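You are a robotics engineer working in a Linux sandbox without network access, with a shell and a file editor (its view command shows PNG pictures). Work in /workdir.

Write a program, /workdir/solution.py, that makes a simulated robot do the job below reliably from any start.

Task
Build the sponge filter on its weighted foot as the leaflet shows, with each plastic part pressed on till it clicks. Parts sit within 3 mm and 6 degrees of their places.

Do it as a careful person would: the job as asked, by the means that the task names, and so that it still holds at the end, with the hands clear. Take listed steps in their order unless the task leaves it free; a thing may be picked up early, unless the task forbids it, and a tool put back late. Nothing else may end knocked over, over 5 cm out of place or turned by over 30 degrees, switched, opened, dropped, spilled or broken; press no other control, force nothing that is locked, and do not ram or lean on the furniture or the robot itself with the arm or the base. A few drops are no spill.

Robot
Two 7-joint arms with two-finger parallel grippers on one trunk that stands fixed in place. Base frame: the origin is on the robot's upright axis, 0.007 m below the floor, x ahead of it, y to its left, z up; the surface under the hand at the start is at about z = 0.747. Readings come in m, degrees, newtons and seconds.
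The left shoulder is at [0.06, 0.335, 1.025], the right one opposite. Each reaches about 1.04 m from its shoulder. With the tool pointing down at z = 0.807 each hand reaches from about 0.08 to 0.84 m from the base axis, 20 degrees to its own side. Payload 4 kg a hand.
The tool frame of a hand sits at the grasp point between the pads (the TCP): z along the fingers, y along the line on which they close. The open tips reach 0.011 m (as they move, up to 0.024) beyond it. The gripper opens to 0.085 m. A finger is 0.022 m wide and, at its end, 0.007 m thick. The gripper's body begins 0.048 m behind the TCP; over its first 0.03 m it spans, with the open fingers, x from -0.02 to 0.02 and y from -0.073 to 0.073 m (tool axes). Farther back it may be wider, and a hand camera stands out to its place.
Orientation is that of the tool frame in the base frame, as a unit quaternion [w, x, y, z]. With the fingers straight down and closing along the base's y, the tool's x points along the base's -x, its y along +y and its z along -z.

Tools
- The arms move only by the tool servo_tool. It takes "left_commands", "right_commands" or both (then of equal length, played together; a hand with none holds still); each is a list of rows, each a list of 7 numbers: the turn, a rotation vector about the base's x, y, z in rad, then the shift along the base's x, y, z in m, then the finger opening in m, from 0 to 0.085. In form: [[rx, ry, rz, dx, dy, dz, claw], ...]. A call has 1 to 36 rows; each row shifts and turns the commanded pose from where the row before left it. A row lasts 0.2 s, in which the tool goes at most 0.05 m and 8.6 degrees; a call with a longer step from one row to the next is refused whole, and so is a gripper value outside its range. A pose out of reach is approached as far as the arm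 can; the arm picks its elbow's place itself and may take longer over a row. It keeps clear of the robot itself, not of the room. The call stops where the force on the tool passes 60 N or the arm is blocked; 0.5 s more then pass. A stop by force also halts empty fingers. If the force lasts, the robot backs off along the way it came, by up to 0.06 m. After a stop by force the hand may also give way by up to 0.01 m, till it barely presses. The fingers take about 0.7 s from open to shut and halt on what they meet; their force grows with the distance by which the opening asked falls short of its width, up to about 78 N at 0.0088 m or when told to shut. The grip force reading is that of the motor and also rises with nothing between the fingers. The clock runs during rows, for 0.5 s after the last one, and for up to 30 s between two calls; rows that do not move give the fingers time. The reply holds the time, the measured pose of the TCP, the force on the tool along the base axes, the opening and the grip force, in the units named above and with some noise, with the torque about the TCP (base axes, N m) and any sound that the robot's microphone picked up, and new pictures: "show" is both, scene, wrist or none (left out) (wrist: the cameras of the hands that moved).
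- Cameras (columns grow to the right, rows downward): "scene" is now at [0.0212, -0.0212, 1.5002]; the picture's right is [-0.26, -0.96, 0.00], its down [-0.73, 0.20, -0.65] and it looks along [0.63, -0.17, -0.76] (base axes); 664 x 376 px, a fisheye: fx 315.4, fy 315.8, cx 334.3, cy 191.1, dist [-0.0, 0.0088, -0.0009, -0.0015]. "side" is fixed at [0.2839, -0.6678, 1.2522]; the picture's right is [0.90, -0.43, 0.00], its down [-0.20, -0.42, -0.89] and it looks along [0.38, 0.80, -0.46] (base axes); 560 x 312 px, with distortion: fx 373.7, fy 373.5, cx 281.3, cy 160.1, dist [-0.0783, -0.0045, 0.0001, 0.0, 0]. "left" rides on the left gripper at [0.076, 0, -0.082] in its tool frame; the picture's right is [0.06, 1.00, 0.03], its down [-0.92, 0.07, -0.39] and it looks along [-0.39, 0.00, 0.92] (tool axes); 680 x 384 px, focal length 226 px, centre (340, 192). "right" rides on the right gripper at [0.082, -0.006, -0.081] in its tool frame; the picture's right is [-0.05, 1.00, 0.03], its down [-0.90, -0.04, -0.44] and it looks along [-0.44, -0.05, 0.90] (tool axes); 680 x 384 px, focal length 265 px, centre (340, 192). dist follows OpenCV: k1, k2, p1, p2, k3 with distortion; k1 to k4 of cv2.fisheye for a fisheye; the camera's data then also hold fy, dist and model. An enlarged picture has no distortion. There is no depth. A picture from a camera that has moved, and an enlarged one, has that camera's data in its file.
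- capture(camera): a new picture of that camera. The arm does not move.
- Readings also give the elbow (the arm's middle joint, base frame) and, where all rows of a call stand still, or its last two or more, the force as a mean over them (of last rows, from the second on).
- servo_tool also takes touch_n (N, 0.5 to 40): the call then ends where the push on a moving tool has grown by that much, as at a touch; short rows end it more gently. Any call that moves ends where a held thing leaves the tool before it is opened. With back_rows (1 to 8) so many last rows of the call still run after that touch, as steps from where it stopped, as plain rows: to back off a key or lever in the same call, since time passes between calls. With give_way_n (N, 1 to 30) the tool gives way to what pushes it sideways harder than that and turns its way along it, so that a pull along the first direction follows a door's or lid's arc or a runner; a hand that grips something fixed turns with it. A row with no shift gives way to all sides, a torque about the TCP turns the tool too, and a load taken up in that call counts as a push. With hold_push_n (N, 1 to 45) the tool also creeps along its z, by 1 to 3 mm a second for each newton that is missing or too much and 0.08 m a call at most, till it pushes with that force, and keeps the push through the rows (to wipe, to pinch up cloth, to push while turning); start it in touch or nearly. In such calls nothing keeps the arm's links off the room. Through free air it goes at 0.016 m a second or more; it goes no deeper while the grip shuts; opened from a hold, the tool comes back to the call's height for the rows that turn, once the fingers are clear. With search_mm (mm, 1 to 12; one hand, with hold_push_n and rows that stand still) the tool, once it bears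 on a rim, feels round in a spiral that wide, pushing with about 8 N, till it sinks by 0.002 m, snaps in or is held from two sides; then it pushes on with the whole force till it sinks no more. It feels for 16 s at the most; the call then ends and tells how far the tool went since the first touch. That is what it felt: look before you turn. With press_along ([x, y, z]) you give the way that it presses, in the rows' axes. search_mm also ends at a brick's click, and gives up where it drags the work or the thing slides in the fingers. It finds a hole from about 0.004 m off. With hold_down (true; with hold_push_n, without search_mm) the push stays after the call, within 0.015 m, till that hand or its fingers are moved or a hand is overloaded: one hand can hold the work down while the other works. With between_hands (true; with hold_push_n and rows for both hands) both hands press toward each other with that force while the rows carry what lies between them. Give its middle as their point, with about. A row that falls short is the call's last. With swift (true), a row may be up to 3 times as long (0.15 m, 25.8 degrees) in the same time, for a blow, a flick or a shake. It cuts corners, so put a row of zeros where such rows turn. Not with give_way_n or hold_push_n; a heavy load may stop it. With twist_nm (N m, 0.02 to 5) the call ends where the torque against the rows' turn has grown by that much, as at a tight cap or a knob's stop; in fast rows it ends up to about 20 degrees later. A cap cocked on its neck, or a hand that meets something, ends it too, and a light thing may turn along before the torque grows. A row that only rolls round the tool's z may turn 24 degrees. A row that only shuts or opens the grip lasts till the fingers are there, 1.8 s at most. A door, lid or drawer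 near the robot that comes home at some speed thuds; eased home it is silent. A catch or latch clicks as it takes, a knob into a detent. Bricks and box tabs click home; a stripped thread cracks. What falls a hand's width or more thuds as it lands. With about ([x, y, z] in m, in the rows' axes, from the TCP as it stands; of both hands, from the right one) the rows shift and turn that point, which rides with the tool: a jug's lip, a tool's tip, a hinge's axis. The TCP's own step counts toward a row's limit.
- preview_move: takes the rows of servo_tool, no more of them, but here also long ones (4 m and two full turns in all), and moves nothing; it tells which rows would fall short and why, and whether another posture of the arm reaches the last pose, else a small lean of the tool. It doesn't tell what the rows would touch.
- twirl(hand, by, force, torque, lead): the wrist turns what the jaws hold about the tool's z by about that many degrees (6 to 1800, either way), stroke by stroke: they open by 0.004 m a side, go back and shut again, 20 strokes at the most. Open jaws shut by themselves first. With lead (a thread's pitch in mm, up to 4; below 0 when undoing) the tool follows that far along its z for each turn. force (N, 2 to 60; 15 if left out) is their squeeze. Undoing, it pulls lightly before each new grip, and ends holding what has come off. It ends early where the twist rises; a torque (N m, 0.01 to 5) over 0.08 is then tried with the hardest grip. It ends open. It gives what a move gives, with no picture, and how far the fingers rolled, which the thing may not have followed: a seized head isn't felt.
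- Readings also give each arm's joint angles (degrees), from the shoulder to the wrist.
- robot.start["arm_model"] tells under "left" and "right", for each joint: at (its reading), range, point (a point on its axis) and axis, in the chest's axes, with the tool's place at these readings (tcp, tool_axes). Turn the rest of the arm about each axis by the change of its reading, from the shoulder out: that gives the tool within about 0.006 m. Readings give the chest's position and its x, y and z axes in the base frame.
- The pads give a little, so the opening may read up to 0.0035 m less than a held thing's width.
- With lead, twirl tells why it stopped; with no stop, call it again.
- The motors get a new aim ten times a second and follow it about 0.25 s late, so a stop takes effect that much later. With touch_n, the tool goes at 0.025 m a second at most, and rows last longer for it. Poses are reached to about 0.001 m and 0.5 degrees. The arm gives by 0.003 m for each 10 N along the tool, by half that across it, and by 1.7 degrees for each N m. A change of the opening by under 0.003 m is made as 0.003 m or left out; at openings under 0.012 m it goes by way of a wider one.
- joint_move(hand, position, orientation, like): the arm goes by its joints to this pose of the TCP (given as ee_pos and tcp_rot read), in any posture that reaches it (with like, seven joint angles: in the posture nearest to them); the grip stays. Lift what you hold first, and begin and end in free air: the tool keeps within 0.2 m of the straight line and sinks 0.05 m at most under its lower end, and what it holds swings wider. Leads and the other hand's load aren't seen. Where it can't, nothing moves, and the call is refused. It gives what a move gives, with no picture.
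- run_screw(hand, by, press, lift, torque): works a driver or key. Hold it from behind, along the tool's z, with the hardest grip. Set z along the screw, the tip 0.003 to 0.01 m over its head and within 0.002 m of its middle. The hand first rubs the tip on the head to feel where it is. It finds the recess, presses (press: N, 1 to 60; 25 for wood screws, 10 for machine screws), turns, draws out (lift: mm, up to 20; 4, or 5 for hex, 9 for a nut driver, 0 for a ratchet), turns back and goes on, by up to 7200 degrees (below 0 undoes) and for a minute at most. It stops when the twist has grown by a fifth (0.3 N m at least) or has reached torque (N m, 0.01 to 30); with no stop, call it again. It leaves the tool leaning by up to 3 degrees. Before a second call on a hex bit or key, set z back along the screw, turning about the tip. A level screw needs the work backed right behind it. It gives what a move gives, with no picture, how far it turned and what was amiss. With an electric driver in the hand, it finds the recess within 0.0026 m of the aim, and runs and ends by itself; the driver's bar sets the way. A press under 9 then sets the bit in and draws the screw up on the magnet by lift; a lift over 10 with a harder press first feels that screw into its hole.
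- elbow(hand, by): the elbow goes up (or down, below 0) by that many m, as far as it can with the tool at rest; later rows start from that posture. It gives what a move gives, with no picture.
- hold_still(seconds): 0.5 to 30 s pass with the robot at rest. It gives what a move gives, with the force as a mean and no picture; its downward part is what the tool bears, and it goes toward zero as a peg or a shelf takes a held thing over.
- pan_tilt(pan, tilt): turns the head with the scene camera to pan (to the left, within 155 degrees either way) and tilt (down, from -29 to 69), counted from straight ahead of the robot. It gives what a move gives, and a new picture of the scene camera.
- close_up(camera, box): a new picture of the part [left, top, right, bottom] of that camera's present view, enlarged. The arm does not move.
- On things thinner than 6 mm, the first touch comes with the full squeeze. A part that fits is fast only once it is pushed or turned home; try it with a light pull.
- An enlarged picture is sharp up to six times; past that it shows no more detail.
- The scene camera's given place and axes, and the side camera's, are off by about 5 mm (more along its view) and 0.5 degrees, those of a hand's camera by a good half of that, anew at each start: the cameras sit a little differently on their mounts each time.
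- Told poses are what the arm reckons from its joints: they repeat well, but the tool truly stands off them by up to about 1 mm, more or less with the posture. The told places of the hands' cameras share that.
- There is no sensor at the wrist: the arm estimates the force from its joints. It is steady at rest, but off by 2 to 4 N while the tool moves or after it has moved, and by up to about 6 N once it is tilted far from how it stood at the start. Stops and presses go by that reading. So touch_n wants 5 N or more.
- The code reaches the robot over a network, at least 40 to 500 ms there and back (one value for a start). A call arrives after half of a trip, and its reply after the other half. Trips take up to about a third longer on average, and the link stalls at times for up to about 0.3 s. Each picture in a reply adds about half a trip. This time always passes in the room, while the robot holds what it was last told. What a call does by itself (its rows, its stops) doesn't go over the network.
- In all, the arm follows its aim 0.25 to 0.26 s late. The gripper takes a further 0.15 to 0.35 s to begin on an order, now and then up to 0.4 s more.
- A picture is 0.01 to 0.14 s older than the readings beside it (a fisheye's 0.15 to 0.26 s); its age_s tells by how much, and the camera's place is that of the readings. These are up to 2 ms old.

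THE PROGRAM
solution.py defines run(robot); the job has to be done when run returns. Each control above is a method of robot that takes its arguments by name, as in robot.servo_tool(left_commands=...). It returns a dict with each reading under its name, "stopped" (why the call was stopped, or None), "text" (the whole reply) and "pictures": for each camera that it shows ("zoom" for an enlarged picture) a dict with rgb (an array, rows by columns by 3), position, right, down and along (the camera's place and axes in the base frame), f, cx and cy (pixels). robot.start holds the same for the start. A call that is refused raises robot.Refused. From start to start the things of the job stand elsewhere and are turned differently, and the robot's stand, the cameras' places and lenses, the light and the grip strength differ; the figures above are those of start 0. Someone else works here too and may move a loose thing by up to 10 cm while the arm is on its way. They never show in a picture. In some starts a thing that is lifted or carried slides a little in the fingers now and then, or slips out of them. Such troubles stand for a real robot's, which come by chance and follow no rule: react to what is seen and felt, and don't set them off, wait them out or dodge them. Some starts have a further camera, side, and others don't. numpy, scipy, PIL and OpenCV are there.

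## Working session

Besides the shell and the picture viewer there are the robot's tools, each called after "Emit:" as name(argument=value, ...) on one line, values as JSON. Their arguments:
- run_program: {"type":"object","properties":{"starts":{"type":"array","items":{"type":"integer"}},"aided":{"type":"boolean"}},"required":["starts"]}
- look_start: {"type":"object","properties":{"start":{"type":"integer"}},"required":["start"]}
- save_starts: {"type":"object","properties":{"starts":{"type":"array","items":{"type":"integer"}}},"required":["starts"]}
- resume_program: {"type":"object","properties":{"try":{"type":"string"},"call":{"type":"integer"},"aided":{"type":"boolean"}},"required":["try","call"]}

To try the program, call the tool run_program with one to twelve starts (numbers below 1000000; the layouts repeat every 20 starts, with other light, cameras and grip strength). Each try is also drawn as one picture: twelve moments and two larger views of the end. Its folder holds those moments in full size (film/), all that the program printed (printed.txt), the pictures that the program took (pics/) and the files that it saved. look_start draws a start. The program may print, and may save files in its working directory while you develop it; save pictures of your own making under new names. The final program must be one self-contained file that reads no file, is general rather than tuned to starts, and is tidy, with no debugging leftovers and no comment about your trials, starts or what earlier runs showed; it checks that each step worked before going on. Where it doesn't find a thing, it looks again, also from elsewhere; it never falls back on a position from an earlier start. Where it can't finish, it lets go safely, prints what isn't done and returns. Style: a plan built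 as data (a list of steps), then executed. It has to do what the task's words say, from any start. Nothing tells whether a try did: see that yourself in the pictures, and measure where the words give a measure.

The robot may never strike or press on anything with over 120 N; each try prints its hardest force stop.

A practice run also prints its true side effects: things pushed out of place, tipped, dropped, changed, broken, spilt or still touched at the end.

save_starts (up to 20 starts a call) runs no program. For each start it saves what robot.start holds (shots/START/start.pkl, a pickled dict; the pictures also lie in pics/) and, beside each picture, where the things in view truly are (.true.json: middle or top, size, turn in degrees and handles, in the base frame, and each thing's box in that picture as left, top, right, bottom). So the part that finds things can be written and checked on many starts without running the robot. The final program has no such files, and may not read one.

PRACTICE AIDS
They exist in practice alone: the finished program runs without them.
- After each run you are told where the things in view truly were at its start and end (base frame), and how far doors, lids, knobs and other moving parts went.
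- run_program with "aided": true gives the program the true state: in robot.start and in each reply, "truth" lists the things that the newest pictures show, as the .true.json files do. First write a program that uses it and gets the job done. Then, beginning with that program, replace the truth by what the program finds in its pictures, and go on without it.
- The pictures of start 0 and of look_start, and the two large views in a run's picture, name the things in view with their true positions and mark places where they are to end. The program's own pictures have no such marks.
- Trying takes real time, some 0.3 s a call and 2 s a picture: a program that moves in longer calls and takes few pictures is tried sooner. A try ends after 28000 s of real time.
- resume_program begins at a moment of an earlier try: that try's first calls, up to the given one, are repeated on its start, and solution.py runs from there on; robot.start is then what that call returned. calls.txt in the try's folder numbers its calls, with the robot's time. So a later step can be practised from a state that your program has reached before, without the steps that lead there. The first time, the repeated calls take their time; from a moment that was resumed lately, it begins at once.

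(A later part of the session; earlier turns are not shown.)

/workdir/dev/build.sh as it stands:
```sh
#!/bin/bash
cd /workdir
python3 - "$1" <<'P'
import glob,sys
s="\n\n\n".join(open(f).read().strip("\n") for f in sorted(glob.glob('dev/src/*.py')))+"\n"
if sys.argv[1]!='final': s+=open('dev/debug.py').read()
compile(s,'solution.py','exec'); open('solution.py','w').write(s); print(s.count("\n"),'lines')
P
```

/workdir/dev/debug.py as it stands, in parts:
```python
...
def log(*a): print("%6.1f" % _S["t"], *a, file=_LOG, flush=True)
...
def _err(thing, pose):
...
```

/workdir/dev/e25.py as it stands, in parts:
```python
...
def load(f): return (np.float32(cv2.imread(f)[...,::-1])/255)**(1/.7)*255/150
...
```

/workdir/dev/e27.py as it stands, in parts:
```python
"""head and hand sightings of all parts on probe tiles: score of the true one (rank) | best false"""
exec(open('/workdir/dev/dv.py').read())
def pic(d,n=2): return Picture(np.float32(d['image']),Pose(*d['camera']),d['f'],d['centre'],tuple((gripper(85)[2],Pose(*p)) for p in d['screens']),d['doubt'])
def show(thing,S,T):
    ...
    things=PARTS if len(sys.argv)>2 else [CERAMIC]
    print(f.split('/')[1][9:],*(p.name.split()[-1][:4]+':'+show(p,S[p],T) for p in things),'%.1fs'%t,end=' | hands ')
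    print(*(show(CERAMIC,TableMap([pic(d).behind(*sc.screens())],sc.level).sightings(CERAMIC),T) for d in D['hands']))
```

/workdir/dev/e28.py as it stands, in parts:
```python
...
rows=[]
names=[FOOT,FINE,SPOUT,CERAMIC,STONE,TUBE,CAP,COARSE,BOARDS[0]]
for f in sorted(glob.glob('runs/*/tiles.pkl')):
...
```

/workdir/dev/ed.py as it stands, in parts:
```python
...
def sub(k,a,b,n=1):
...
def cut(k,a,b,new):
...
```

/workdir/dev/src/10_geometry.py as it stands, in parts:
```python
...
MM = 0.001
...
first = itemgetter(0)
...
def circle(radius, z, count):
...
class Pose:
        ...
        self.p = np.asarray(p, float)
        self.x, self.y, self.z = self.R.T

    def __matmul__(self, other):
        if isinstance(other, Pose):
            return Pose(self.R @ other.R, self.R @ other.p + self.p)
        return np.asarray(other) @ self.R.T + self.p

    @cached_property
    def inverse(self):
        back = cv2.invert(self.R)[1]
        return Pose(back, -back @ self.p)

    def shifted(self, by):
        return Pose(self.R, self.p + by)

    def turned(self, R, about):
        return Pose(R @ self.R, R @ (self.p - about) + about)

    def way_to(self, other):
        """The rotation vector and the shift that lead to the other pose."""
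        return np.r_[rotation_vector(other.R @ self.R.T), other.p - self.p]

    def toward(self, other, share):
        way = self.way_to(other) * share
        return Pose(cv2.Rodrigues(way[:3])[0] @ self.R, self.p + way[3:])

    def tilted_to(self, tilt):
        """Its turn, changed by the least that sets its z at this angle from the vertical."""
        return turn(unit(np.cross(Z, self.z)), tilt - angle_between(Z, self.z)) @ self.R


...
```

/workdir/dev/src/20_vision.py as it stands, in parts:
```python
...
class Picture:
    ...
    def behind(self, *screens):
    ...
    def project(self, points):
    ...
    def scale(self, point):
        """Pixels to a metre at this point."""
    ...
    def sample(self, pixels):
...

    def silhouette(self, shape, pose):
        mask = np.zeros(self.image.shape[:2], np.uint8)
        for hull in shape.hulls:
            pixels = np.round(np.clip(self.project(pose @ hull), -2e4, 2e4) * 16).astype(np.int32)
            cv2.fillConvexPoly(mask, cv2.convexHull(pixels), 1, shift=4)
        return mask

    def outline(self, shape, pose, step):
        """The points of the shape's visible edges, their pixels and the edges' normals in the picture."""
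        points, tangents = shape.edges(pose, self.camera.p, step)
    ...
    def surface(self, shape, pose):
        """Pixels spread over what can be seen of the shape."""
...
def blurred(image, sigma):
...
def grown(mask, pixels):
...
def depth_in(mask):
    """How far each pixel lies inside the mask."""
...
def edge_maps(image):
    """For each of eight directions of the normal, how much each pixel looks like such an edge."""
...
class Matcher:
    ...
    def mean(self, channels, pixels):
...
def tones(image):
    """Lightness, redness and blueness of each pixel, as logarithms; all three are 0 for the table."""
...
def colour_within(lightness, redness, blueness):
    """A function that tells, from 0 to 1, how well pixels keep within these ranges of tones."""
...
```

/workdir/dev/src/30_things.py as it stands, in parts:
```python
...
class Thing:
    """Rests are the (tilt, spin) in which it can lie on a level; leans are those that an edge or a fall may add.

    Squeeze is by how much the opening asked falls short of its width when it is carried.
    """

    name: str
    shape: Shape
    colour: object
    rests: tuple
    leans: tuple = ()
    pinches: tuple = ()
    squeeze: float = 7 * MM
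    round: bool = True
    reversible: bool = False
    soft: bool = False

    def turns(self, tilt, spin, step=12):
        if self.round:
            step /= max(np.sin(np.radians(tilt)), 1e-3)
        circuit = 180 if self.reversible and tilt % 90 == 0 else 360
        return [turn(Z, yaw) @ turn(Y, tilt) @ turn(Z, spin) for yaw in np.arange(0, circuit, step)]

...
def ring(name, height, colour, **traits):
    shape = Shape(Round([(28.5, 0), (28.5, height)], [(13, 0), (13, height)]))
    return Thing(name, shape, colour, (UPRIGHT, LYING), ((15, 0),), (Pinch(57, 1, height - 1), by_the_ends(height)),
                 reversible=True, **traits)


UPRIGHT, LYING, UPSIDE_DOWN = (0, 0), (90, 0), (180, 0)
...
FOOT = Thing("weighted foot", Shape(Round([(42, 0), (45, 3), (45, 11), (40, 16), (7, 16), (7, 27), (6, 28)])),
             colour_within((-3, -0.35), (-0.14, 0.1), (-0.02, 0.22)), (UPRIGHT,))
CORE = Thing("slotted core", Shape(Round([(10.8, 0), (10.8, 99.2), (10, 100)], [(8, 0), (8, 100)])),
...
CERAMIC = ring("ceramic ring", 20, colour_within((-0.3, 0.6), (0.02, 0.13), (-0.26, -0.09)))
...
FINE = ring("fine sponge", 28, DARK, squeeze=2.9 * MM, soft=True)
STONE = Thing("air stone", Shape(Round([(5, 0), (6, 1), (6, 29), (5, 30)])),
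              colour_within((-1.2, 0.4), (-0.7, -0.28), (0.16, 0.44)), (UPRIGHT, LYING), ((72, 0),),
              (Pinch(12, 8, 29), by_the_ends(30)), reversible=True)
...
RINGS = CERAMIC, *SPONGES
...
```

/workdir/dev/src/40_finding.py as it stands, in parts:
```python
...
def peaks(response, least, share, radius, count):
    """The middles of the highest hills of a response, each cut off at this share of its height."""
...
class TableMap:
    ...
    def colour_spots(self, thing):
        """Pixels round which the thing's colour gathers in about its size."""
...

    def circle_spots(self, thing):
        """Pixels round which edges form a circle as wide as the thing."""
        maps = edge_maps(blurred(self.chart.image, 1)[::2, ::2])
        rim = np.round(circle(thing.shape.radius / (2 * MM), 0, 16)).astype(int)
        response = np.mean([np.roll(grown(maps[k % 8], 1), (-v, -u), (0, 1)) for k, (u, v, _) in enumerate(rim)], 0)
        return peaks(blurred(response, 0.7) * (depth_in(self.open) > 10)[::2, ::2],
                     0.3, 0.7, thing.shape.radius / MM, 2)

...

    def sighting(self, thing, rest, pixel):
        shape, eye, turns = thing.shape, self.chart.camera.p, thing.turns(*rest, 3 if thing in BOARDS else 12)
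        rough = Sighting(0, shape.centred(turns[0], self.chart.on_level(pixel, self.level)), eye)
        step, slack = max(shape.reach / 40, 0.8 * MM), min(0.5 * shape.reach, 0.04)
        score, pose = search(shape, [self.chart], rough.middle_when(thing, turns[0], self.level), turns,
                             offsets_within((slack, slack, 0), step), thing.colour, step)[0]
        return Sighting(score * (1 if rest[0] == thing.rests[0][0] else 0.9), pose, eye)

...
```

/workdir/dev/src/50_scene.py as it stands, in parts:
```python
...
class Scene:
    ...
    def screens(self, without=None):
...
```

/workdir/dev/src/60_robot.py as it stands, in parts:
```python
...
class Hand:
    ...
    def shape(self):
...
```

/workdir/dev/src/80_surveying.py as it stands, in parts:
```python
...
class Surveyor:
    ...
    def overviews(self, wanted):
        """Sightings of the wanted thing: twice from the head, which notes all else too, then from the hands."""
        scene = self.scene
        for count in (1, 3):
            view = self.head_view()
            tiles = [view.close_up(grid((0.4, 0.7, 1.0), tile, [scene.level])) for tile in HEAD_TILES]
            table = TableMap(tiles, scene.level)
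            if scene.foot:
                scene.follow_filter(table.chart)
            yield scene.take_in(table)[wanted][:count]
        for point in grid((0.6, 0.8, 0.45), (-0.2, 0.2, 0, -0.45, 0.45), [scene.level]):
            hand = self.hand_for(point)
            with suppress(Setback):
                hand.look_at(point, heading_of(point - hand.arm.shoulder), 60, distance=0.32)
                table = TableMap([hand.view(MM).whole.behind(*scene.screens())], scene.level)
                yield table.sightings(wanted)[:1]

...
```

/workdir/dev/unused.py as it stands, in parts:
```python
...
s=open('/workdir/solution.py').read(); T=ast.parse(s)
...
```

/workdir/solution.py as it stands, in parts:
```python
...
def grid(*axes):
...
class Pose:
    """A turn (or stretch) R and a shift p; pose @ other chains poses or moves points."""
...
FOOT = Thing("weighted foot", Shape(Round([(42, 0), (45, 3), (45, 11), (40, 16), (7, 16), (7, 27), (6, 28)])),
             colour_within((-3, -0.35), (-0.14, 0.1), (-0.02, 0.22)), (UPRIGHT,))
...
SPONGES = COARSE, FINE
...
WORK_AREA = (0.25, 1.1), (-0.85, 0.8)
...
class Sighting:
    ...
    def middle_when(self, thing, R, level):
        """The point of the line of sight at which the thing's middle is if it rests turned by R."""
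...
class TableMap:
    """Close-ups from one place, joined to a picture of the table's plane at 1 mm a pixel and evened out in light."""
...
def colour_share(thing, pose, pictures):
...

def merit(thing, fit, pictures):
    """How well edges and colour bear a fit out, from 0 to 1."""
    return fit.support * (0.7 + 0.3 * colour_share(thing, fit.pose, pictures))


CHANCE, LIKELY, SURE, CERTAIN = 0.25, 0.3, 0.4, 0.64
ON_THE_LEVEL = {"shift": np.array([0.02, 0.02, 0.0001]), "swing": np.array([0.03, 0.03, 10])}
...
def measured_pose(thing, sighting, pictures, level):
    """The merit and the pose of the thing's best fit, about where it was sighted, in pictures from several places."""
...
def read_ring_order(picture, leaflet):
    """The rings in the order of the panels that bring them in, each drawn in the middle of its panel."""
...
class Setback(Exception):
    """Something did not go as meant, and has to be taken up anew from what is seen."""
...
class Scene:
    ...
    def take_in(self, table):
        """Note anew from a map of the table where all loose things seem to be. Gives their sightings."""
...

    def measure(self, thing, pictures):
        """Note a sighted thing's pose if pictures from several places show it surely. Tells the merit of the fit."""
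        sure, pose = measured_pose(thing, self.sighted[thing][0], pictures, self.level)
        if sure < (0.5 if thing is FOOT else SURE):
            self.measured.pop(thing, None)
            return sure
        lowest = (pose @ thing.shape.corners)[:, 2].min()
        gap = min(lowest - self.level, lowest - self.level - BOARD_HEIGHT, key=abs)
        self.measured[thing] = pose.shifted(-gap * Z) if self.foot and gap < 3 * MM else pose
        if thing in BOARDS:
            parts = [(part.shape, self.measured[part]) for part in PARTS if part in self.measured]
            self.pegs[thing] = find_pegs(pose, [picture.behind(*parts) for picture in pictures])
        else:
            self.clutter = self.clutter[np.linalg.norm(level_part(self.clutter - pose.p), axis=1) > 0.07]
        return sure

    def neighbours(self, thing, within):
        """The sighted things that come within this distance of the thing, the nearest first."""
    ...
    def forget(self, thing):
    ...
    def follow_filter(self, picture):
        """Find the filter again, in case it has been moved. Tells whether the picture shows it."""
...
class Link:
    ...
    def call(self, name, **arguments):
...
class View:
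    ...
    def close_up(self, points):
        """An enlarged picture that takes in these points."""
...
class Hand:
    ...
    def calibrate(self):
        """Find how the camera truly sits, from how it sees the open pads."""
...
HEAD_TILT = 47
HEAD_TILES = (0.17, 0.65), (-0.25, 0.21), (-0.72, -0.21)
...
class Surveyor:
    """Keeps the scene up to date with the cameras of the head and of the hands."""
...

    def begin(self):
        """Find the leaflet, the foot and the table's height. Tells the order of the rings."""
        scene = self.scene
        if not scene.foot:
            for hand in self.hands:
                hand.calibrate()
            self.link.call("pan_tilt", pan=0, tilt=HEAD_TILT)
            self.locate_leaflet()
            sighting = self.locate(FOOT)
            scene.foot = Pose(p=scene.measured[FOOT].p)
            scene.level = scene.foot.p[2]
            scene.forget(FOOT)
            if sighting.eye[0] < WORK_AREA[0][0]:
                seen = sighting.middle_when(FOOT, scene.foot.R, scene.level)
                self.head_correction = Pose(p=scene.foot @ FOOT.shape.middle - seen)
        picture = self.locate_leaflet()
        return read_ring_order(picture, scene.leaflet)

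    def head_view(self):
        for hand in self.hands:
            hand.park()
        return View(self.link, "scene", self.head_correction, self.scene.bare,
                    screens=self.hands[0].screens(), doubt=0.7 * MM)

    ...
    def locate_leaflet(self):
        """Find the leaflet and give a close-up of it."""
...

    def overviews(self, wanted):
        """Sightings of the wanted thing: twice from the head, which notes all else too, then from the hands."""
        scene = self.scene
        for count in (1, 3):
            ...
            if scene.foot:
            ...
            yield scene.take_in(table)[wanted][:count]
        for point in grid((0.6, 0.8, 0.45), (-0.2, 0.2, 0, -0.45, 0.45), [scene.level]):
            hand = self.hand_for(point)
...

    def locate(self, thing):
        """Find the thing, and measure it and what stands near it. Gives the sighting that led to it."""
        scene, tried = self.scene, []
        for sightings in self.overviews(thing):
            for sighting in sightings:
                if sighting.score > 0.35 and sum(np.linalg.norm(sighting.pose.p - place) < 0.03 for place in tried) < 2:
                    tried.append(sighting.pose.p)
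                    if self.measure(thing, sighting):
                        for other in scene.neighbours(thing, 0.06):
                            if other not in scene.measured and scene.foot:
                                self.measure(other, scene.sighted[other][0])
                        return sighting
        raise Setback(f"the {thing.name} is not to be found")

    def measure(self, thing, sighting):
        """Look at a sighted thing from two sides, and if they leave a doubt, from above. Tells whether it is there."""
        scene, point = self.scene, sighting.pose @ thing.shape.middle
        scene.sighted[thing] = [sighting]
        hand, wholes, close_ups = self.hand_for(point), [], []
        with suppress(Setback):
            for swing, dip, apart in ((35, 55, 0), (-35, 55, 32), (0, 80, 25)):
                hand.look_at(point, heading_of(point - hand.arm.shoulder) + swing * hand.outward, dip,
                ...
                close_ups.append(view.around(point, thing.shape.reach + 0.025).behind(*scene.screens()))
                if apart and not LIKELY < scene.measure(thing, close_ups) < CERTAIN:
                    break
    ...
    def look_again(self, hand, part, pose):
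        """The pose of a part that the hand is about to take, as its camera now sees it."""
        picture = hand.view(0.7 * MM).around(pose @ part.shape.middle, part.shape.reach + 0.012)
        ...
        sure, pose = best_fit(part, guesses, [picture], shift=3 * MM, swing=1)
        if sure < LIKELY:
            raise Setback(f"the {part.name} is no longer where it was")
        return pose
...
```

```bash
cd /workdir && sed -i "s/,COARSE,BOARDS\[0\]\]/,COARSE]/" dev/e28.py && OMP_NUM_THREADS=1 python3 dev/e28.py
```

```text
 206  0.01  0.07 |  0.02  0.07 |  0.04  0.08 |  0.02  0.04 |  0.07 -0.06 | -0.34  0.24 | -0.31 -0.15 | -0.39 -0.31 | -0.48  0.61 |
 207 -0.06  0.02 | -0.03  0.05 |  0.00  0.06 | -0.04  0.07 |  0.01 -0.20 | -0.60  0.39 | -0.47 -0.33 | -0.67 -0.28 | -1.06  0.74 |
 239 -0.02 -0.12 | -0.05  0.01 | -0.03  0.06 | -0.05 -0.01 |  0.00 -0.19 | -0.48  0.33 | -0.49 -0.30 | -0.46 -0.26 | -0.86  0.61 |
  24  0.05  0.07 | -0.01  0.13 |  0.04  0.15 |  0.01  0.12 |  0.10  0.01 | -0.52  0.29 | -0.34 -0.15 | -0.59 -0.38 | -0.97  0.72 |
  29  0.04  0.09 |  0.01  0.09 |  0.03  0.13 |  0.00  0.07 |  0.04 -0.04 | -0.49  0.28 | -0.34 -0.13 | -0.49 -0.19 | -0.57  0.79 |
 368  0.01  0.09 |  0.01  0.16 |  0.05  0.11 |  0.00  0.08 |  0.04  0.00 | -0.40  0.48 | -0.28 -0.04 | -0.51 -0.22 | -0.68  0.86 |
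 401  0.06  0.12 | -0.03  0.21 |  0.06  0.16 |  0.00  0.18 |  0.09 -0.01 | -0.44  0.44 | -0.39 -0.04 | -0.61 -0.13 | -0.86  0.99 |
 404  0.05  0.14 | -0.01  0.14 |  0.02  0.19 |  0.01  0.16 |  0.11 -0.05 | -0.48  0.51 | -0.35 -0.06 | -0.67 -0.18 | -0.69  0.83 |
  41  0.02  0.09 | -0.03  0.09 |  0.01  0.13 | -0.01  0.09 |  0.06 -0.04 | -0.57  0.34 | -0.33 -0.09 | -0.70 -0.28 | -0.82  0.69 |
  58  0.01  0.15 | -0.00  0.16 |  0.03  0.13 |  0.01  0.08 |  0.05 -0.03 | -0.59  0.39 | -0.28 -0.06 | -0.59 -0.36 | -0.73  0.94 |
     paper         eighted foot  fine sponge   outlet spout  ceramic ring  air stone     lift tube     sponge cap    oarse sponge 
0.00  0.03  0.07 |  0.02  0.06 |  0.02  0.04 |  0.02  0.05 |  0.04  0.07 |  0.08  0.08 |  0.07  0.10 |  0.10  0.08 |  0.17  0.12 |
0.50  0.02  0.04 |  0.02  0.03 |  0.02  0.03 |  0.02  0.03 |  0.02  0.05 |  0.07  0.08 |  0.06  0.07 |  0.10  0.08 |  0.16  0.10 |
0.75  0.01  0.02 |  0.03  0.03 |  0.02  0.04 |  0.02  0.04 |  0.02  0.04 |  0.07  0.08 |  0.06  0.06 |  0.10  0.09 |  0.16  0.09 |
1.00  0.00  0.00 |  0.03  0.04 |  0.03  0.05 |  0.02  0.05 |  0.02  0.05 |  0.08  0.09 |  0.06  0.05 |  0.11  0.10 |  0.16  0.09 |
mean  0.00  0.00 | -0.03  0.04 |  0.01  0.05 | -0.02  0.02 |  0.04 -0.13 | -0.51  0.30 | -0.37 -0.21 | -0.59 -0.33 | -0.79  0.71 |
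```

```bash
cd /workdir && grep -n "silhouette" dev/src/*.py; python3 - <<'E'
import sys
sys.path.insert(0,'/workdir/dev'); from ed import *
sub(20,'''    def silhouette(self, shape, pose):
        mask = np.zeros(self.image.shape[:2], np.uint8)
        for hull in shape.hulls:
            pixels = np.round(np.clip(self.project(pose @ hull), -2e4, 2e4) * 16).astype(np.int32)
            cv2.fillConvexPoly(mask, cv2.convexHull(pixels), 1, shift=4)
        return mask
''','''    def silhouette(self, shape, pose):
        """A mask of those pieces of the shape that lie before the camera."""
        mask = np.zeros(self.image.shape[:2], np.uint8)
        for corners in (pose @ hull for hull in shape.hulls):
            if ((corners - self.camera.p) @ self.camera.z).min() > 0.01:
                pixels = np.round(np.clip(self.project(corners), -2e4, 2e4) * 16).astype(np.int32)
                cv2.fillConvexPoly(mask, cv2.convexHull(pixels), 1, shift=4)
        return mask
''')
sub(30,'''colour_within((-1.2, 0.4), (-0.7, -0.28), (0.16, 0.44))''','''colour_within((-1.2, 0.4), (-0.7, -0.28), (0.16, 0.56))''')
cut(40,'''    def circle_spots(self, thing):''','''    def sighting(self, thing, rest, pixel):''','''    @cached_property
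    def edges(self):
        return [grown(edges, 1) for edges in edge_maps(blurred(self.chart.image, 1)[::2, ::2])]

    def circle_spots(self, radius, height):
        """Pixels round which edges form a circle of this radius, at this height over the table."""
        size = radius * self.chart.scale((self.level + height) * Z) / 2
        rim = np.round(circle(size, 0, 16)).astype(int)
        response = np.mean([np.roll(self.edges[k % 8], (-v, -u), (0, 1)) for k, (u, v, _) in enumerate(rim)], 0)
        return peaks(blurred(response, 0.7) * (depth_in(self.open) > 16)[::2, ::2], 0.3, 0.7, 2 * size, 3)

    def sightings(self, thing):
        """The thing tried in all its rests at its likely spots; the best come first."""
        spots, rests = self.colour_spots(thing), thing.rests + thing.leans * (thing in RINGS)
        for radius in thing.circles:
            spots += [spot for spot in self.circle_spots(radius * MM, thing.shape.height)
                      if all(np.linalg.norm(spot - other) > 8 for other in spots)]
        score = attrgetter("score")
        found = [max((self.sighting(thing, rest, 2 * spot) for rest in rests), key=score) for spot in spots]
        return sorted(found, key=score, reverse=True)

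''')
sub(30,'''    Squeeze is by how much the opening asked falls short of its width when it is carried.
''','''    Squeeze is by how much the opening asked falls short of its width when it is carried. Circles are the radii (mm)
    by which it can be told from above where its colour doesn't stand out.
''')
sub(30,'''    squeeze: float = 7 * MM
''','''    squeeze: float = 7 * MM
    circles: tuple = ()
''')
sub(30,'''                 reversible=True, **traits)''','''                 circles=(28.5, 13), reversible=True, **traits)''')
sub(30,'''(-0.02, 0.22)), (UPRIGHT,))''','''(-0.02, 0.22)), (UPRIGHT,), circles=(44,))''')
E
cat dev/ed.py; grep -n "def sighting" -A3 dev/src/40_finding.py; dev/both dev/e27.py all
```

```text
dev/src/20_vision.py:80:    def silhouette(self, shape, pose):
dev/src/20_vision.py:230:            mask = self.view.silhouette(self.shape, pose)
dev/src/40_finding.py:69:        self.open &= grown(self.chart.silhouette(shape, pose), 5) == 0
dev/src/40_finding.py:73:        inside = grown(self.chart.silhouette(thing.shape, pose), 3) > 0
import glob
def sub(k,a,b,n=1):
    f=glob.glob('/workdir/dev/src/%s*'%k)[0] if str(k)[0].isdigit() else k; s=open(f).read(); assert s.count(a)==n,(f,a,s.count(a)); open(f,'w').write(s.replace(a,b))
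def cut(k,a,b,new):
    f=glob.glob('/workdir/dev/src/%s*'%k)[0] if str(k)[0].isdigit() else k; s=open(f).read(); assert s.count(a)==1,(a,s.count(a)); i=s.index(a); j=s.index(b,i) if b else len(s); open(f,'w').write(s[:i]+new+s[j:])
93:    def sightings(self, thing):
94-        """The thing tried in all its rests at its likely spots; the best come first."""
95-        spots, rests = self.colour_spots(thing), thing.rests + thing.leans * (thing in RINGS)
96-        for radius in thing.circles:
--
103:    def sighting(self, thing, rest, pixel):
104-        shape, eye, turns = thing.shape, self.chart.camera.p, thing.turns(*rest, 3 if thing in BOARDS else 12)
105-        rough = Sighting(0, shape.centred(turns[0], self.chart.on_level(pixel, self.level)), eye)
106-        step, slack = max(shape.reach / 40, 0.8 * MM), min(0.5 * shape.reach, 0.04)
206 foot:*.84/*.82/.40/*.37 spon:*1.13/.62/.61/*.58 spon:*1.24/*1.22/.67/.61 ring:*.55/.42/.34/.33 core:*1.13/*.73/.52/.39 cap:*.84/.31/.31/.25 spou:*.96/.63/.44/.35 tube:*.79/.53/.40/.39 ston:*.98/.32/.28/.25 inle:*.78/.57/.47/.45 4.7s | hands *.63/.39/.38/.38 *.55/.47/.41/.37 *.58/.51/.46/.37 .63/*.60/.46/.43
239 foot:*.93/.50/.27/.21 spon:*1.21/.61/.56/*.52 spon:*1.08/.49/.48/.47 ring:*.90/*.90/.42/.28 core:*1.19/.64/.59/.51 cap:*1.00/.33/.27/.26 spou:*.78/.55/.42/.25 tube:*.90/.46/.41 ston:*1.11/.47/.41/.21 inle:*.98/.68/.50/.36 4.3s | hands *.89/.61/.46/.32 .63/.47/.44/.38 *.71/.65/.49/.44 *.90/.59/.46/.46
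29 foot:*.75/.58/.42/.34 spon:*1.18/*1.16/*.60/.56 spon:*1.23/.46/.42/.42 ring:*.75/.43/.23/.22 core:*1.19/.51/.50/.43 cap:*.94/.34/.33/.21 spou:*.86/.54/.39/.31 tube:*.85/.35 ston:*1.09/.49/.42/.37 inle:*.97/.57/.52/.47 4.5s | hands *.78/.40/.38/.36 *.71/.47/.28/.26 *.77/.47/.40/.19 *.66/.44/.42/.37
401 foot:*.79/.56/.39/.38 spon:*1.05/.61/.59/*.48 spon:*1.08/.61/.60/.45 ring:*.90/*.88/.40/.31 core:*1.16/.57/.41/.37 cap:*.84/.35/.30/.27 spou:*.91/.58/.45/.37 tube:*.79 ston:*1.10/.48/.42/.40 inle:*.94/.61/.54/.46 4.3s | hands *.98/.43/.43/.23 *.72/.56/.46/.26 *.94/.50/.49/.20 .56/.52/.51/.33
41 foot:*.77/.65/.39/.36 spon:*1.06/.60/*.55/.54 spon:*1.12/.62/.45/.45 ring:*.83/.42/.38/.30 core:*1.20/.65/.48/.46 cap:*.97/.35/.32/.24 spou:*.90/.60/.53/.44 tube:*.90 ston:*1.10/.45/.43/.40 inle:*.95/.60/.49/.44 4.3s | hands *.80/.62/.61/.44 *.82/.62/.43/.23 *.70/.59/.44/.23 *.68/.59/.49/.34
207 foot:*.85/.59/.57/.36 spon:*1.18/*.60/.58/.54 spon:*1.18/.57/.56/.45 ring:*1.10/.42/*.39/.34 core:*1.26/.71/.57/.46 cap:*.98/.39/.35/.31 spou:*.86/.60/.53/.49 tube:*.99/.32 ston:*1.14/.39/.36/.36 inle:*.96/.62/.53/.24 4.6s | hands .60/.45/.45/.44 *.89/.46/.46/*.31 *.54/.52/.39/.39 *1.06/.57/*.42/.42
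24 foot:*.95/.59/.45/.39 spon:*1.19/*1.17/*1.00/.61 spon:*.97/.73/.48/.43 ring:*.47/*.46/.41/.30 core:*1.21/.72/.63/.52 cap:*1.05/.35/.31/.28 spou:*.99/.62/.52/.49 tube:*1.03/.35/.29/.29 ston:*1.11/.44/.41/.35 inle:*1.01/.57/.48/.37 4.6s | hands .49/.44/*.42/.40 .65/.38/.37/*.31 .51/*.38/.25/.17 .67/.35/*.34/.32
368 foot:*.88/.65/.62/.39 spon:*1.11/*.62/.56/*.54 spon:*1.10/.54/.43/.35 ring:*.47/.39/.29/.28 core:*1.13/1.01/.70/.53 cap:*.85/.45/.33/.29 spou:*.66/.63/.50/.31 tube:*.72/.38 ston:*1.06/.46/.44/.38 inle:*.94/.55/.50/.47 4.7s | hands *.47/.41/.39/.33 .45/.44/*.43/.29 *.50/.42/.27/.25 *.45/.42/.31/.28
404 foot:*.83/*.82/.61/.33 spon:*1.13/*.98/.60/.50 spon:*.92/.45/.41/.37 ring:*.57/*.57/.31/.28 core:*1.18/.69/.51/.45 cap:*1.05/.37/.31/.24 spou:*.90/.56/.52/.49 tube:*.95 ston:*1.06/.46/.43/.41 inle:*1.04/.68/.52/.37 4.6s | hands *.59/.53/.51/.37 .55/*.50/.42/.36 .51/*.47/.29/.25 .56/*.43/.34/.23
58 foot:*.93/.63/.38/.34 spon:*1.19/*.61/.53/.49 spon:*1.17/*1.16/.61/.55 ring:*.81/*.80/.40/.27 core:*1.22/.58/.55/.46 cap:*.97/.40/.38/.35 spou:*.65/.57/.45/.42 tube:*.95/.49/.44/.39 ston:*1.11/.52/.40/.38 inle:*.95/.53/.52/.45 4.7s | hands *.69/*.69/.46/.40 *.77/.50/.45/.30 *.66/.39/.38/*.37 *.62/.53/.51/.24
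```

```bash
cd /workdir && python3 - <<'E'
import sys
sys.path.insert(0,'/workdir/dev'); from ed import *
sub(40,'''CHANCE, LIKELY, SURE, CERTAIN = 0.25, 0.3, 0.4, 0.64''','''CHANCE, LIKELY, SURE, CLEAR, CERTAIN = 0.25, 0.3, 0.4, 0.52, 0.64''')
sub(40,'''def merit(thing, fit, pictures):''','''def is_another_ring(thing, pose, pictures):
    """The rings are much alike in outline; tells whether what is taken for one has the colour of another."""
    if thing not in RINGS:
        return False
    shares = {other: colour_share(replace(thing, colour=other.colour), pose, pictures) for other in RINGS}
    return max(shares.values()) > shares[thing] + 0.6


def merit(thing, fit, pictures):''')
sub(40,'''        return sorted(found, key=score, reverse=True)
''','''        return sorted((s for s in found if not is_another_ring(thing, s.pose, [self.chart])), key=score, reverse=True)
''')
sub(50,'''    def measure(self, thing, pictures):
        """Note a sighted thing's pose if pictures from several places show it surely. Tells the merit of the fit."""
        sure, pose = measured_pose(thing, self.sighted[thing][0], pictures, self.level)
        if sure < (0.5 if thing is FOOT else SURE):
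''','''    def measure(self, thing, pictures, least=SURE):
        """Fit a sighted thing to pictures from several places, and note its pose unless the merit is under the least.

        Tells the merit.
        """
        sure, pose = measured_pose(thing, self.sighted[thing][0], pictures, self.level)
        if sure < least or is_another_ring(thing, pose, pictures):
''')
cut(80,'''    def begin(self):''','''    def head_view(self):''','''    def begin(self):
        """Find the leaflet and the foot. Tells the order of the rings."""
        if not self.scene.foot:
            for hand in self.hands:
                hand.calibrate()
            self.link.call("pan_tilt", pan=0, tilt=HEAD_TILT)
            self.locate_leaflet()
            self.locate_foot()
        picture = self.locate_leaflet()
        return read_ring_order(picture, self.scene.leaflet)

    def locate_foot(self):
        """Measure the foot, and by it the table's height and how far off the head sees things."""
        scene, sighting = self.scene, self.locate(FOOT)
        foot = Pose(p=scene.measured[FOOT].p)
        if sighting.eye[0] < WORK_AREA[0][0]:
            if all(np.linalg.norm(again.pose.p - sighting.pose.p) > 5 * MM for again in self.survey()[FOOT]):
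                raise Setback(f"the {FOOT.name} is no longer where it was")
            self.head_correction = Pose(p=foot @ FOOT.shape.middle - sighting.middle_when(FOOT, foot.R, foot.p[2]))
        scene.foot, scene.level = foot, foot.p[2]
        scene.forget(FOOT)

''')
cut(80,'''    def overviews(self, wanted):''','''        for point in grid((0.6, 0.8, 0.45)''','''    def survey(self):
        """Note from the head where all things seem to be. Gives their sightings."""
        scene, view = self.scene, self.head_view()
        tiles = [view.close_up(grid((0.4, 0.7, 1.0), tile, [scene.level])) for tile in HEAD_TILES]
        table = TableMap(tiles, scene.level)
        if scene.foot:
            scene.follow_filter(table.chart)
        return scene.take_in(table)

    def overviews(self, wanted):
        """Sightings of the wanted thing: twice from the head, then from the hands."""
        scene = self.scene
        for count in (1, 3):
            yield self.survey()[wanted][:count]
''')
cut(80,'''    def locate(self, thing):''','''        scene, point = self.scene, sighting.pose @ thing.shape.middle''','''    def locate(self, thing):
        """Find the thing, and measure it and what stands near it. Gives the sighting that led to it.

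        A thing that is moved between two pictures fits them poorly, so a poor fit is taken only at the second look.
        """
        scene, tried = self.scene, []
        for sighting in itertools.chain.from_iterable(self.overviews(thing)):
            middle = sighting.pose @ thing.shape.middle
            looks = sum(np.linalg.norm(middle - place) < 0.03 for place in tried)
            if sighting.score > 0.3 and looks < 2:
                tried.append(middle)
                if self.measure(thing, sighting, SURE if looks and scene.foot else CLEAR):
                    for other in scene.neighbours(thing, 0.06):
                        if other not in scene.measured and scene.foot:
                            self.measure(other, scene.sighted[other][0])
                    return sighting
        raise Setback(f"the {thing.name} is not to be found")

    def measure(self, thing, sighting, least=SURE):
        """Look at a sighted thing from two sides, and if they leave a doubt, from above. Tells whether it is there."""
''')
sub(80,'''scene.measure(thing, close_ups) < CERTAIN''','''scene.measure(thing, close_ups, least) < CERTAIN''')
sub(80,'''        """The pose of a part that the hand is about to take, as its camera now sees it."""''','''        """The pose of a part that the hand is about to take. A sponge's pores lend some merit to any fit."""''')
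sub(80,'''        if sure < LIKELY:
            raise Setback(f"the {part.name} is no longer where it was")''','''        if sure < (CLEAR if part in SPONGES else LIKELY):
            raise Setback(f"the {part.name} is no longer where it was")''')
E
dev/build.sh final; python3 dev/unused.py; cp dev/final_059.py solution.py; dev/both dev/e27.py
cat > /tmp/v.py <<'E'
exec(open('/workdir/dev/dv.py').read())
for th in RINGS:
  o=[]
  for f in sorted(glob.glob('runs/0[3-9]*/d*_meas_%s.jpg'%th.name.replace(' ','_'))):
    raw=cv2.imread(f); im=(np.float32(raw[...,::-1])/255)**(1/.7)*255/150; px=[]
    dots=(raw[...,0].astype(int)-raw[...,1]>70)&(raw[...,2].astype(int)-raw[...,1]>70)
    for k in range(round(raw.shape[1]/680)):
        d=dots[:,680*k:680*k+680]
        if d.sum()<20: continue
        m=np.zeros(d.shape,np.uint8); cv2.fillConvexPoly(m,cv2.convexHull(np.argwhere(d)[:,::-1].astype(np.int32)),1); m[grown(np.uint8(d),4)>0]=0
        px.append(im[:,680*k:680*k+680][m>0])
    if not px: continue
    px=np.vstack(px); s={t:t.colour(px).mean() for t in RINGS}; o.append((s[th],max(v for t,v in s.items() if t is not th)))
  o=np.array(o); print(th.name,len(o),'own',np.sort(o[:,0])[[0,1,2,4,len(o)//2]].round(2).tolist(),'other-own',np.sort(o[:,1]-o[:,0])[-5:].round(2).tolist())
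E
python3 /tmp/v.py
```

```text
2210 lines
unused run 2195
unused local eye edges 174
2211 lines; over 120: 0 max 120
['        def is_open(a, b):', '        if is_open(0, 1):', '            shut = next((leg for leg in zip(chain, chain[1:]) if not is_open(*leg)), None)']
206 ring:.42/.34/.33/.33 4.8s | hands *.63/*.19/.19/.19 *.55/.37/.22/.20 *.58/.37/.28/.27 .43/.40/.21/.18
239 ring:*.90/*.90/.42/.28 4.5s | hands *.89/.32/.29/.21 .38/.30/.25/.21 *.71/.44/.26/.21 *.90/.46/.19/.18
29 ring:*.75/.43/.23/.22 4.4s | hands *.78/.36/.20/.17 *.71/.28/.26/.22 *.77/.19/.17/.12 *.66/.28/.16/.16
401 ring:*.90/*.88/.40/.31 4.4s | hands *.98/.23/.23/.16 *.72/.26/.24/.22 *.94/.20/.19/.17 .33/.32/.28/.14
41 ring:*.83/.42/.38/.30 4.4s | hands *.80/.24/.17/.16 *.82/.23/.20/.16 *.70/.23/.21/.14 *.68/.34/.22/.18
207 ring:*1.10/.42/*.39/.34 4.6s | hands .44/*.41/.33/.24 *.89/*.31/.20/.19 *.54/.34/.24/.22 *1.06/*.42/*.27/.25
24 ring:*.47/*.46/.41/.30 4.9s | hands .49/*.42/.22/.20 *.31/.22/.20/.14 *.38/.25/.17/.16 *.34/.25/.20/.17
368 ring:*.47/.39/.29/.28 4.8s | hands *.47/.33/.29/.20 *.43/.29/.27/.22 *.50/.42/.25/.24 *.45/.31/.28/.23
404 ring:*.57/*.57/.31/.28 4.9s | hands *.59/.51/.37/.23 *.50/.29/.26/.21 *.47/.29/.25/.19 *.43/.23/.19/.19
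58 ring:*.81/*.80/.40/.27 4.5s | hands *.69/*.69/.15/.15 *.77/.50/.30/.29 *.66/*.37/.25/.17 *.62/.23/.21/.16
ceramic ring 73 own [0.14000000059604645, 0.25999999046325684, 0.3100000023841858, 0.4000000059604645, 0.699999988079071] other-own [-0.18000000715255737, -0.15000000596046448, -0.12999999523162842, -0.029999999329447746, 0.009999999776482582]
coarse sponge 97 own [0.0, 0.0, 0.0, 0.0, 0.9100000262260437] other-own [0.05999999865889549, 0.18000000715255737, 0.9300000071525574, 0.9399999976158142, 0.9399999976158142]
fine sponge 138 own [0.019999999552965164, 0.10999999940395355, 0.23999999463558197, 0.30000001192092896, 0.9300000071525574] other-own [-0.1899999976158142, -0.17000000178813934, -0.10999999940395355, -0.05999999865889549, 0.30000001192092896]
```

```bash
cd /workdir && cat > /tmp/v.py <<'E'
exec(open('/workdir/dev/e27.py').read().split('for f in')[0])
np.set_printoptions(precision=2,suppress=True,linewidth=220)
def im(t): 
    a=(255*np.clip(t.chart.image*150/255,0,1)**.7).astype('uint8')[...,::-1].copy(); a[~t.open]=a[~t.open]//2+(0,0,60); return a
for f in sorted(glob.glob('runs/*/tiles.pkl')):
    D=pickle.load(open(f,'rb')); T=D['T']; level=T['weighted filter foot']['centre'][2]-.0145
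    table=TableMap([pic(d) for d in D['tiles']],level); C=table.chart; o=[]
    for th in (CERAMIC,FINE):
        s=table.sighting(th,UPRIGHT,C.project(np.array(T[th.name]['centre']))); px=C.sample(C.surface(th.shape,s.pose))
        o+=[th.name,np.percentile(tones(px)[:,0],(25,50,75)),np.array([t.colour(px).mean() for t in RINGS])]
    print(f.split('/')[1][9:],*o)
    if '206' in f: cv2.imwrite('/tmp/m1.png',np.hstack([im(table)[100:650,550:1450],im(TableMap([pic(D['hands'][0])],level))[100:650,550:1450]]))
E
OMP_NUM_THREADS=1 python3 /tmp/v.py
```

```text
206 ceramic ring [-1.04 -0.82 -0.7 ] [0.03 0.   0.83] fine sponge [-1.92 -1.55 -1.28] [0.   0.   0.87]
207 ceramic ring [-0.39 -0.15 -0.02] [0.76 0.   0.  ] fine sponge [-1.71 -1.29 -1.14] [0.   0.05 0.83]
239 ceramic ring [-0.46 -0.2  -0.04] [0.67 0.   0.03] fine sponge [-1.66 -1.45 -1.3 ] [0.   0.   0.92]
24 ceramic ring [-0.57 -0.2  -0.07] [0.08 0.   0.27] fine sponge [-1.47 -1.15 -1.05] [0.   0.   0.92]
29 ceramic ring [-0.36 -0.    0.13] [0.41 0.   0.12] fine sponge [-1.6  -1.36 -1.13] [0.   0.   0.85]
368 ceramic ring [-0.33 -0.04  0.11] [0.15 0.   0.11] fine sponge [-1.68 -1.43 -1.3 ] [0.  0.  0.8]
401 ceramic ring [-0.26  0.09  0.28] [0.35 0.   0.03] fine sponge [-1.63 -1.35 -1.16] [0.   0.   0.84]
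404 ceramic ring [-0.58 -0.26 -0.14] [0.34 0.   0.21] fine sponge [-1.57 -1.25 -1.15] [0.   0.   0.95]
41 ceramic ring [-0.38 -0.13 -0.05] [0.42 0.   0.13] fine sponge [-1.79 -1.5  -1.32] [0.   0.   0.96]
58 ceramic ring [-0.33 -0.06  0.01] [0.34 0.   0.1 ] fine sponge [-1.66 -1.41 -1.27] [0.   0.   0.84]
```

View /tmp/m1.png

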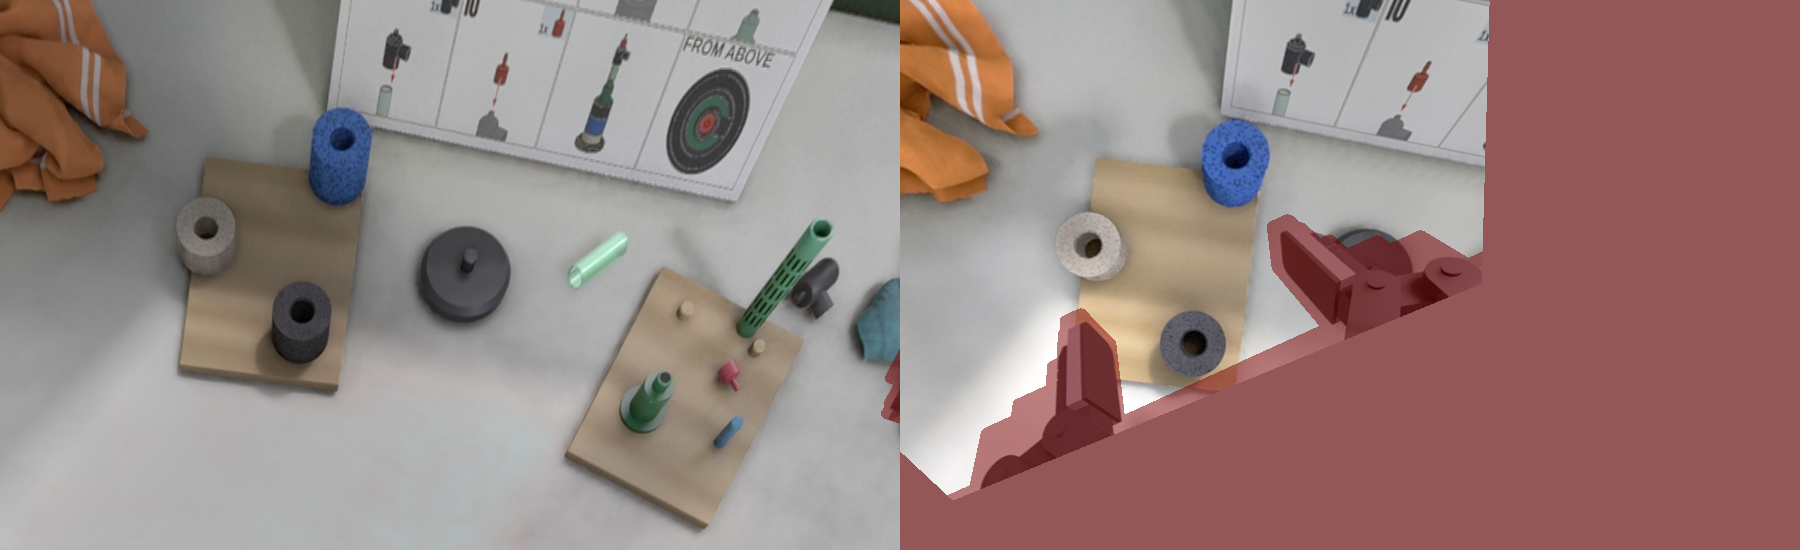

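```bash
cd /workdir && python3 - <<'E'
import sys
sys.path.insert(0,'/workdir/dev'); from ed import *
cut(40,'''def is_another_ring(thing, pose, pictures):''','''def merit(thing, fit, pictures):''','')
sub(40,'''        return sorted((s for s in found if not is_another_ring(thing, s.pose, [self.chart])), key=score, reverse=True)
''','''        return sorted(found, key=score, reverse=True)
''')
sub(50,'''        if sure < least or is_another_ring(thing, pose, pictures):''','''        if sure < least:''')
sub(50,'''    def measure(self, thing, pictures, least=SURE):''','''    def undisputed(self, thing, sightings):
        """These sightings of the thing, less those at which a ring of another kind was sighted better."""
        rivals = [(seen.score, seen.pose @ other.shape.middle)
                  for other in RINGS if other is not thing for seen in self.sighted.get(other, [])[:1]]
        return [seen for seen in sightings
                if all(score < seen.score or np.linalg.norm(seen.pose @ thing.shape.middle - middle) > 0.025
                       for score, middle in rivals)]

    def measure(self, thing, pictures, least=SURE):''')
sub(80,'''            yield self.survey()[wanted][:count]''','''            yield from scene.undisputed(wanted, self.survey()[wanted])[:count]''')
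sub(80,'''                yield table.sightings(wanted)[:1]''','''                yield from scene.undisputed(wanted, table.sightings(wanted))[:1]''')
sub(80,'''itertools.chain.from_iterable(self.overviews(thing))''','''self.overviews(thing)''')
sub('dev/e27.py','''show(CERAMIC,TableMap([pic(d).behind(*sc.screens())],sc.level).sightings(CERAMIC),T)''','''show(CERAMIC,sc.undisputed(CERAMIC,TableMap([pic(d).behind(*sc.screens())],sc.level).sightings(CERAMIC)),T)''')
sub('dev/e27.py','''show(p,S[p],T)''','''show(p,sc.undisputed(p,S[p]),T)''')
E
dev/both dev/e27.py; sed -n 15,125p dev/src/80_surveying.py
```

```text
206 ring:*.55/.42/.34/.33 4.7s | hands *.63/*.19/.19/.19 *.55/.37/.27/.22 *.58/.46/.37/.28 *.60/.43/.40/.21
239 ring:*.90/*.90/.42/.28 4.3s | hands *.89/.46/.32/.29 .38/.30/.25/.21 *.71/.49/.44/.26 *.90/.46/.19/.18
29 ring:*.75/.43/.23/.22 4.3s | hands *.78/.36/.20/.17 *.71/.28/.26/.22 *.77/.19/.17/.12 *.66/.28/.16/.16
401 ring:*.90/*.88/.40/.31 4.4s | hands *.98/.23/.23/.16 *.72/.26/.24/.22 *.94/.20/.19/.17 .33/.32/.28/.14
41 ring:*.83/.42/.38/.30 4.4s | hands *.80/.24/.17/.16 *.82/.23/.20/.16 *.70/.23/.21/.14 *.68/.34/.22/.18
207 ring:*1.10/.42/*.39/.34 4.3s | hands .44/*.41/.33/.24 *.89/*.31/.20/.19 *.54/.34/.24/.22 *1.06/*.42/*.27/.25
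24 ring:*.47/*.46/.41/.30 4.6s | hands .49/*.42/.40/.22 .37/*.31/.22/.20 *.38/.25/.17/.16 .35/*.34/.25/.20
368 ring:*.47/.39/.29/.28 4.6s | hands *.47/.33/.29/.20 *.43/.29/.27/.22 *.50/.42/.27/.25 *.45/.31/.28/.23
404 ring:*.57/*.57/.31/.28 4.5s | hands *.59/.51/.37/.37 *.50/.36/.29/.26 *.47/.25/.19/.19 *.43/.34/.23/.19
58 ring:*.81/*.80/.40/.27 4.4s | hands *.69/*.69/.15/.15 *.77/.30/.29/.26 *.66/*.37/.25/.17 *.62/.24/.23/.21

class Surveyor:
    """Keeps the scene up to date with the cameras of the head and of the hands."""

    def __init__(self, link, scene, hands):
        self.link, self.scene, self.hands = link, scene, hands
        self.head_correction = Pose()

    def begin(self):
        """Find the leaflet and the foot. Tells the order of the rings."""
        if not self.scene.foot:
            for hand in self.hands:
                hand.calibrate()
            self.link.call("pan_tilt", pan=0, tilt=HEAD_TILT)
            self.locate_leaflet()
            self.locate_foot()
        picture = self.locate_leaflet()
        return read_ring_order(picture, self.scene.leaflet)

    def locate_foot(self):
        """Measure the foot, and by it the table's height and how far off the head sees things."""
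        scene, sighting = self.scene, self.locate(FOOT)
        foot = Pose(p=scene.measured[FOOT].p)
        if sighting.eye[0] < WORK_AREA[0][0]:
            if all(np.linalg.norm(again.pose.p - sighting.pose.p) > 5 * MM for again in self.survey()[FOOT]):
                raise Setback(f"the {FOOT.name} is no longer where it was")
            self.head_correction = Pose(p=foot @ FOOT.shape.middle - sighting.middle_when(FOOT, foot.R, foot.p[2]))
        scene.foot, scene.level = foot, foot.p[2]
        scene.forget(FOOT)

    def head_view(self):
        for hand in self.hands:
            hand.park()
        return View(self.link, "scene", self.head_correction, self.scene.bare,
                    screens=self.hands[0].screens(), doubt=0.7 * MM)

    def views_ahead(self):
        yield self.head_view()
        for hand in self.hands:
            hand.travel(Pose(pointing(-15 * hand.outward, 80), (0.6, 0.25 * hand.outward, 1.0)))
            yield hand.view(MM)

    def locate_leaflet(self):
        """Find the leaflet and give a close-up of it."""
        scene = self.scene
        places = grid(spaced(0.6, 1.05, 0.008), spaced(-0.45, 0.45, 0.008), [scene.level])
        far_side = grid((0.7, 1.1), (-0.55, 0.55), (scene.level, scene.level + 0.2))
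        for view in self.views_ahead():
            pose = find_leaflet(view.close_up(far_side), places)
            if pose:
                picture = view.around(pose @ LEAFLET.middle, 0.28)
                scene.leaflet = fitted_leaflet(picture, pose)
                return picture
        raise Setback("the leaflet is not to be seen")

    def survey(self):
        """Note from the head where all things seem to be. Gives their sightings."""
        scene, view = self.scene, self.head_view()
        tiles = [view.close_up(grid((0.4, 0.7, 1.0), tile, [scene.level])) for tile in HEAD_TILES]
        table = TableMap(tiles, scene.level)
        if scene.foot:
            scene.follow_filter(table.chart)
        return scene.take_in(table)

    def overviews(self, wanted):
        """Sightings of the wanted thing: twice from the head, then from the hands."""
        scene = self.scene
        for count in (1, 3):
            yield from scene.undisputed(wanted, self.survey()[wanted])[:count]
        for point in grid((0.6, 0.8, 0.45), (-0.2, 0.2, 0, -0.45, 0.45), [scene.level]):
            hand = self.hand_for(point)
            with suppress(Setback):
                hand.look_at(point, heading_of(point - hand.arm.shoulder), 60, distance=0.32)
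                table = TableMap([hand.view(MM).whole.behind(*scene.screens())], scene.level)
                yield from scene.undisputed(wanted, table.sightings(wanted))[:1]

    def hand_for(self, point):
        return min(self.hands, key=lambda hand: np.linalg.norm(point - hand.arm.shoulder))

    def locate(self, thing):
        """Find the thing, and measure it and what stands near it. Gives the sighting that led to it.

        A thing that is moved between two pictures fits them poorly, so a poor fit is taken only at the second look.
        """
        scene, tried = self.scene, []
        for sighting in self.overviews(thing):
            middle = sighting.pose @ thing.shape.middle
            looks = sum(np.linalg.norm(middle - place) < 0.03 for place in tried)
            if sighting.score > 0.3 and looks < 2:
                tried.append(middle)
                if self.measure(thing, sighting, SURE if looks and scene.foot else CLEAR):
                    for other in scene.neighbours(thing, 0.06):
                        if other not in scene.measured and scene.foot:
                            self.measure(other, scene.sighted[other][0])
                    return sighting
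        raise Setback(f"the {thing.name} is not to be found")

    def measure(self, thing, sighting, least=SURE):
        """Look at a sighted thing from two sides, and if they leave a doubt, from above. Tells whether it is there."""
        scene, point = self.scene, sighting.pose @ thing.shape.middle
        scene.sighted[thing] = [sighting]
        hand, wholes, close_ups = self.hand_for(point), [], []
        with suppress(Setback):
            for swing, dip, apart in ((35, 55, 0), (-35, 55, 32), (0, 80, 25)):
                hand.look_at(point, heading_of(point - hand.arm.shoulder) + swing * hand.outward, dip,
                             apart=apart, unlike=wholes[-1].camera.p if wholes else None)
                view = hand.view(1.5 * MM)
                wholes.append(view.whole.behind(*scene.screens()))
                close_ups.append(view.around(point, thing.shape.reach + 0.025).behind(*scene.screens()))
                if apart and not LIKELY < scene.measure(thing, close_ups, least) < CERTAIN:
                    break
```

```bash
cd /workdir
cat > dev/p_blind.py <<'E'

_ov = Surveyor.overviews
def _blind(s, wanted):
    for seen in _ov(s, wanted):
        if seen.eye[0] > 0.25:
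            log(" hand sighting", wanted.name, "%.2f" % seen.score, _err(wanted, seen.pose)); yield seen
Surveyor.overviews = _blind
E
dev/build.sh; cat dev/p_blind.py >> solution.py
```

```text
2317 lines
```

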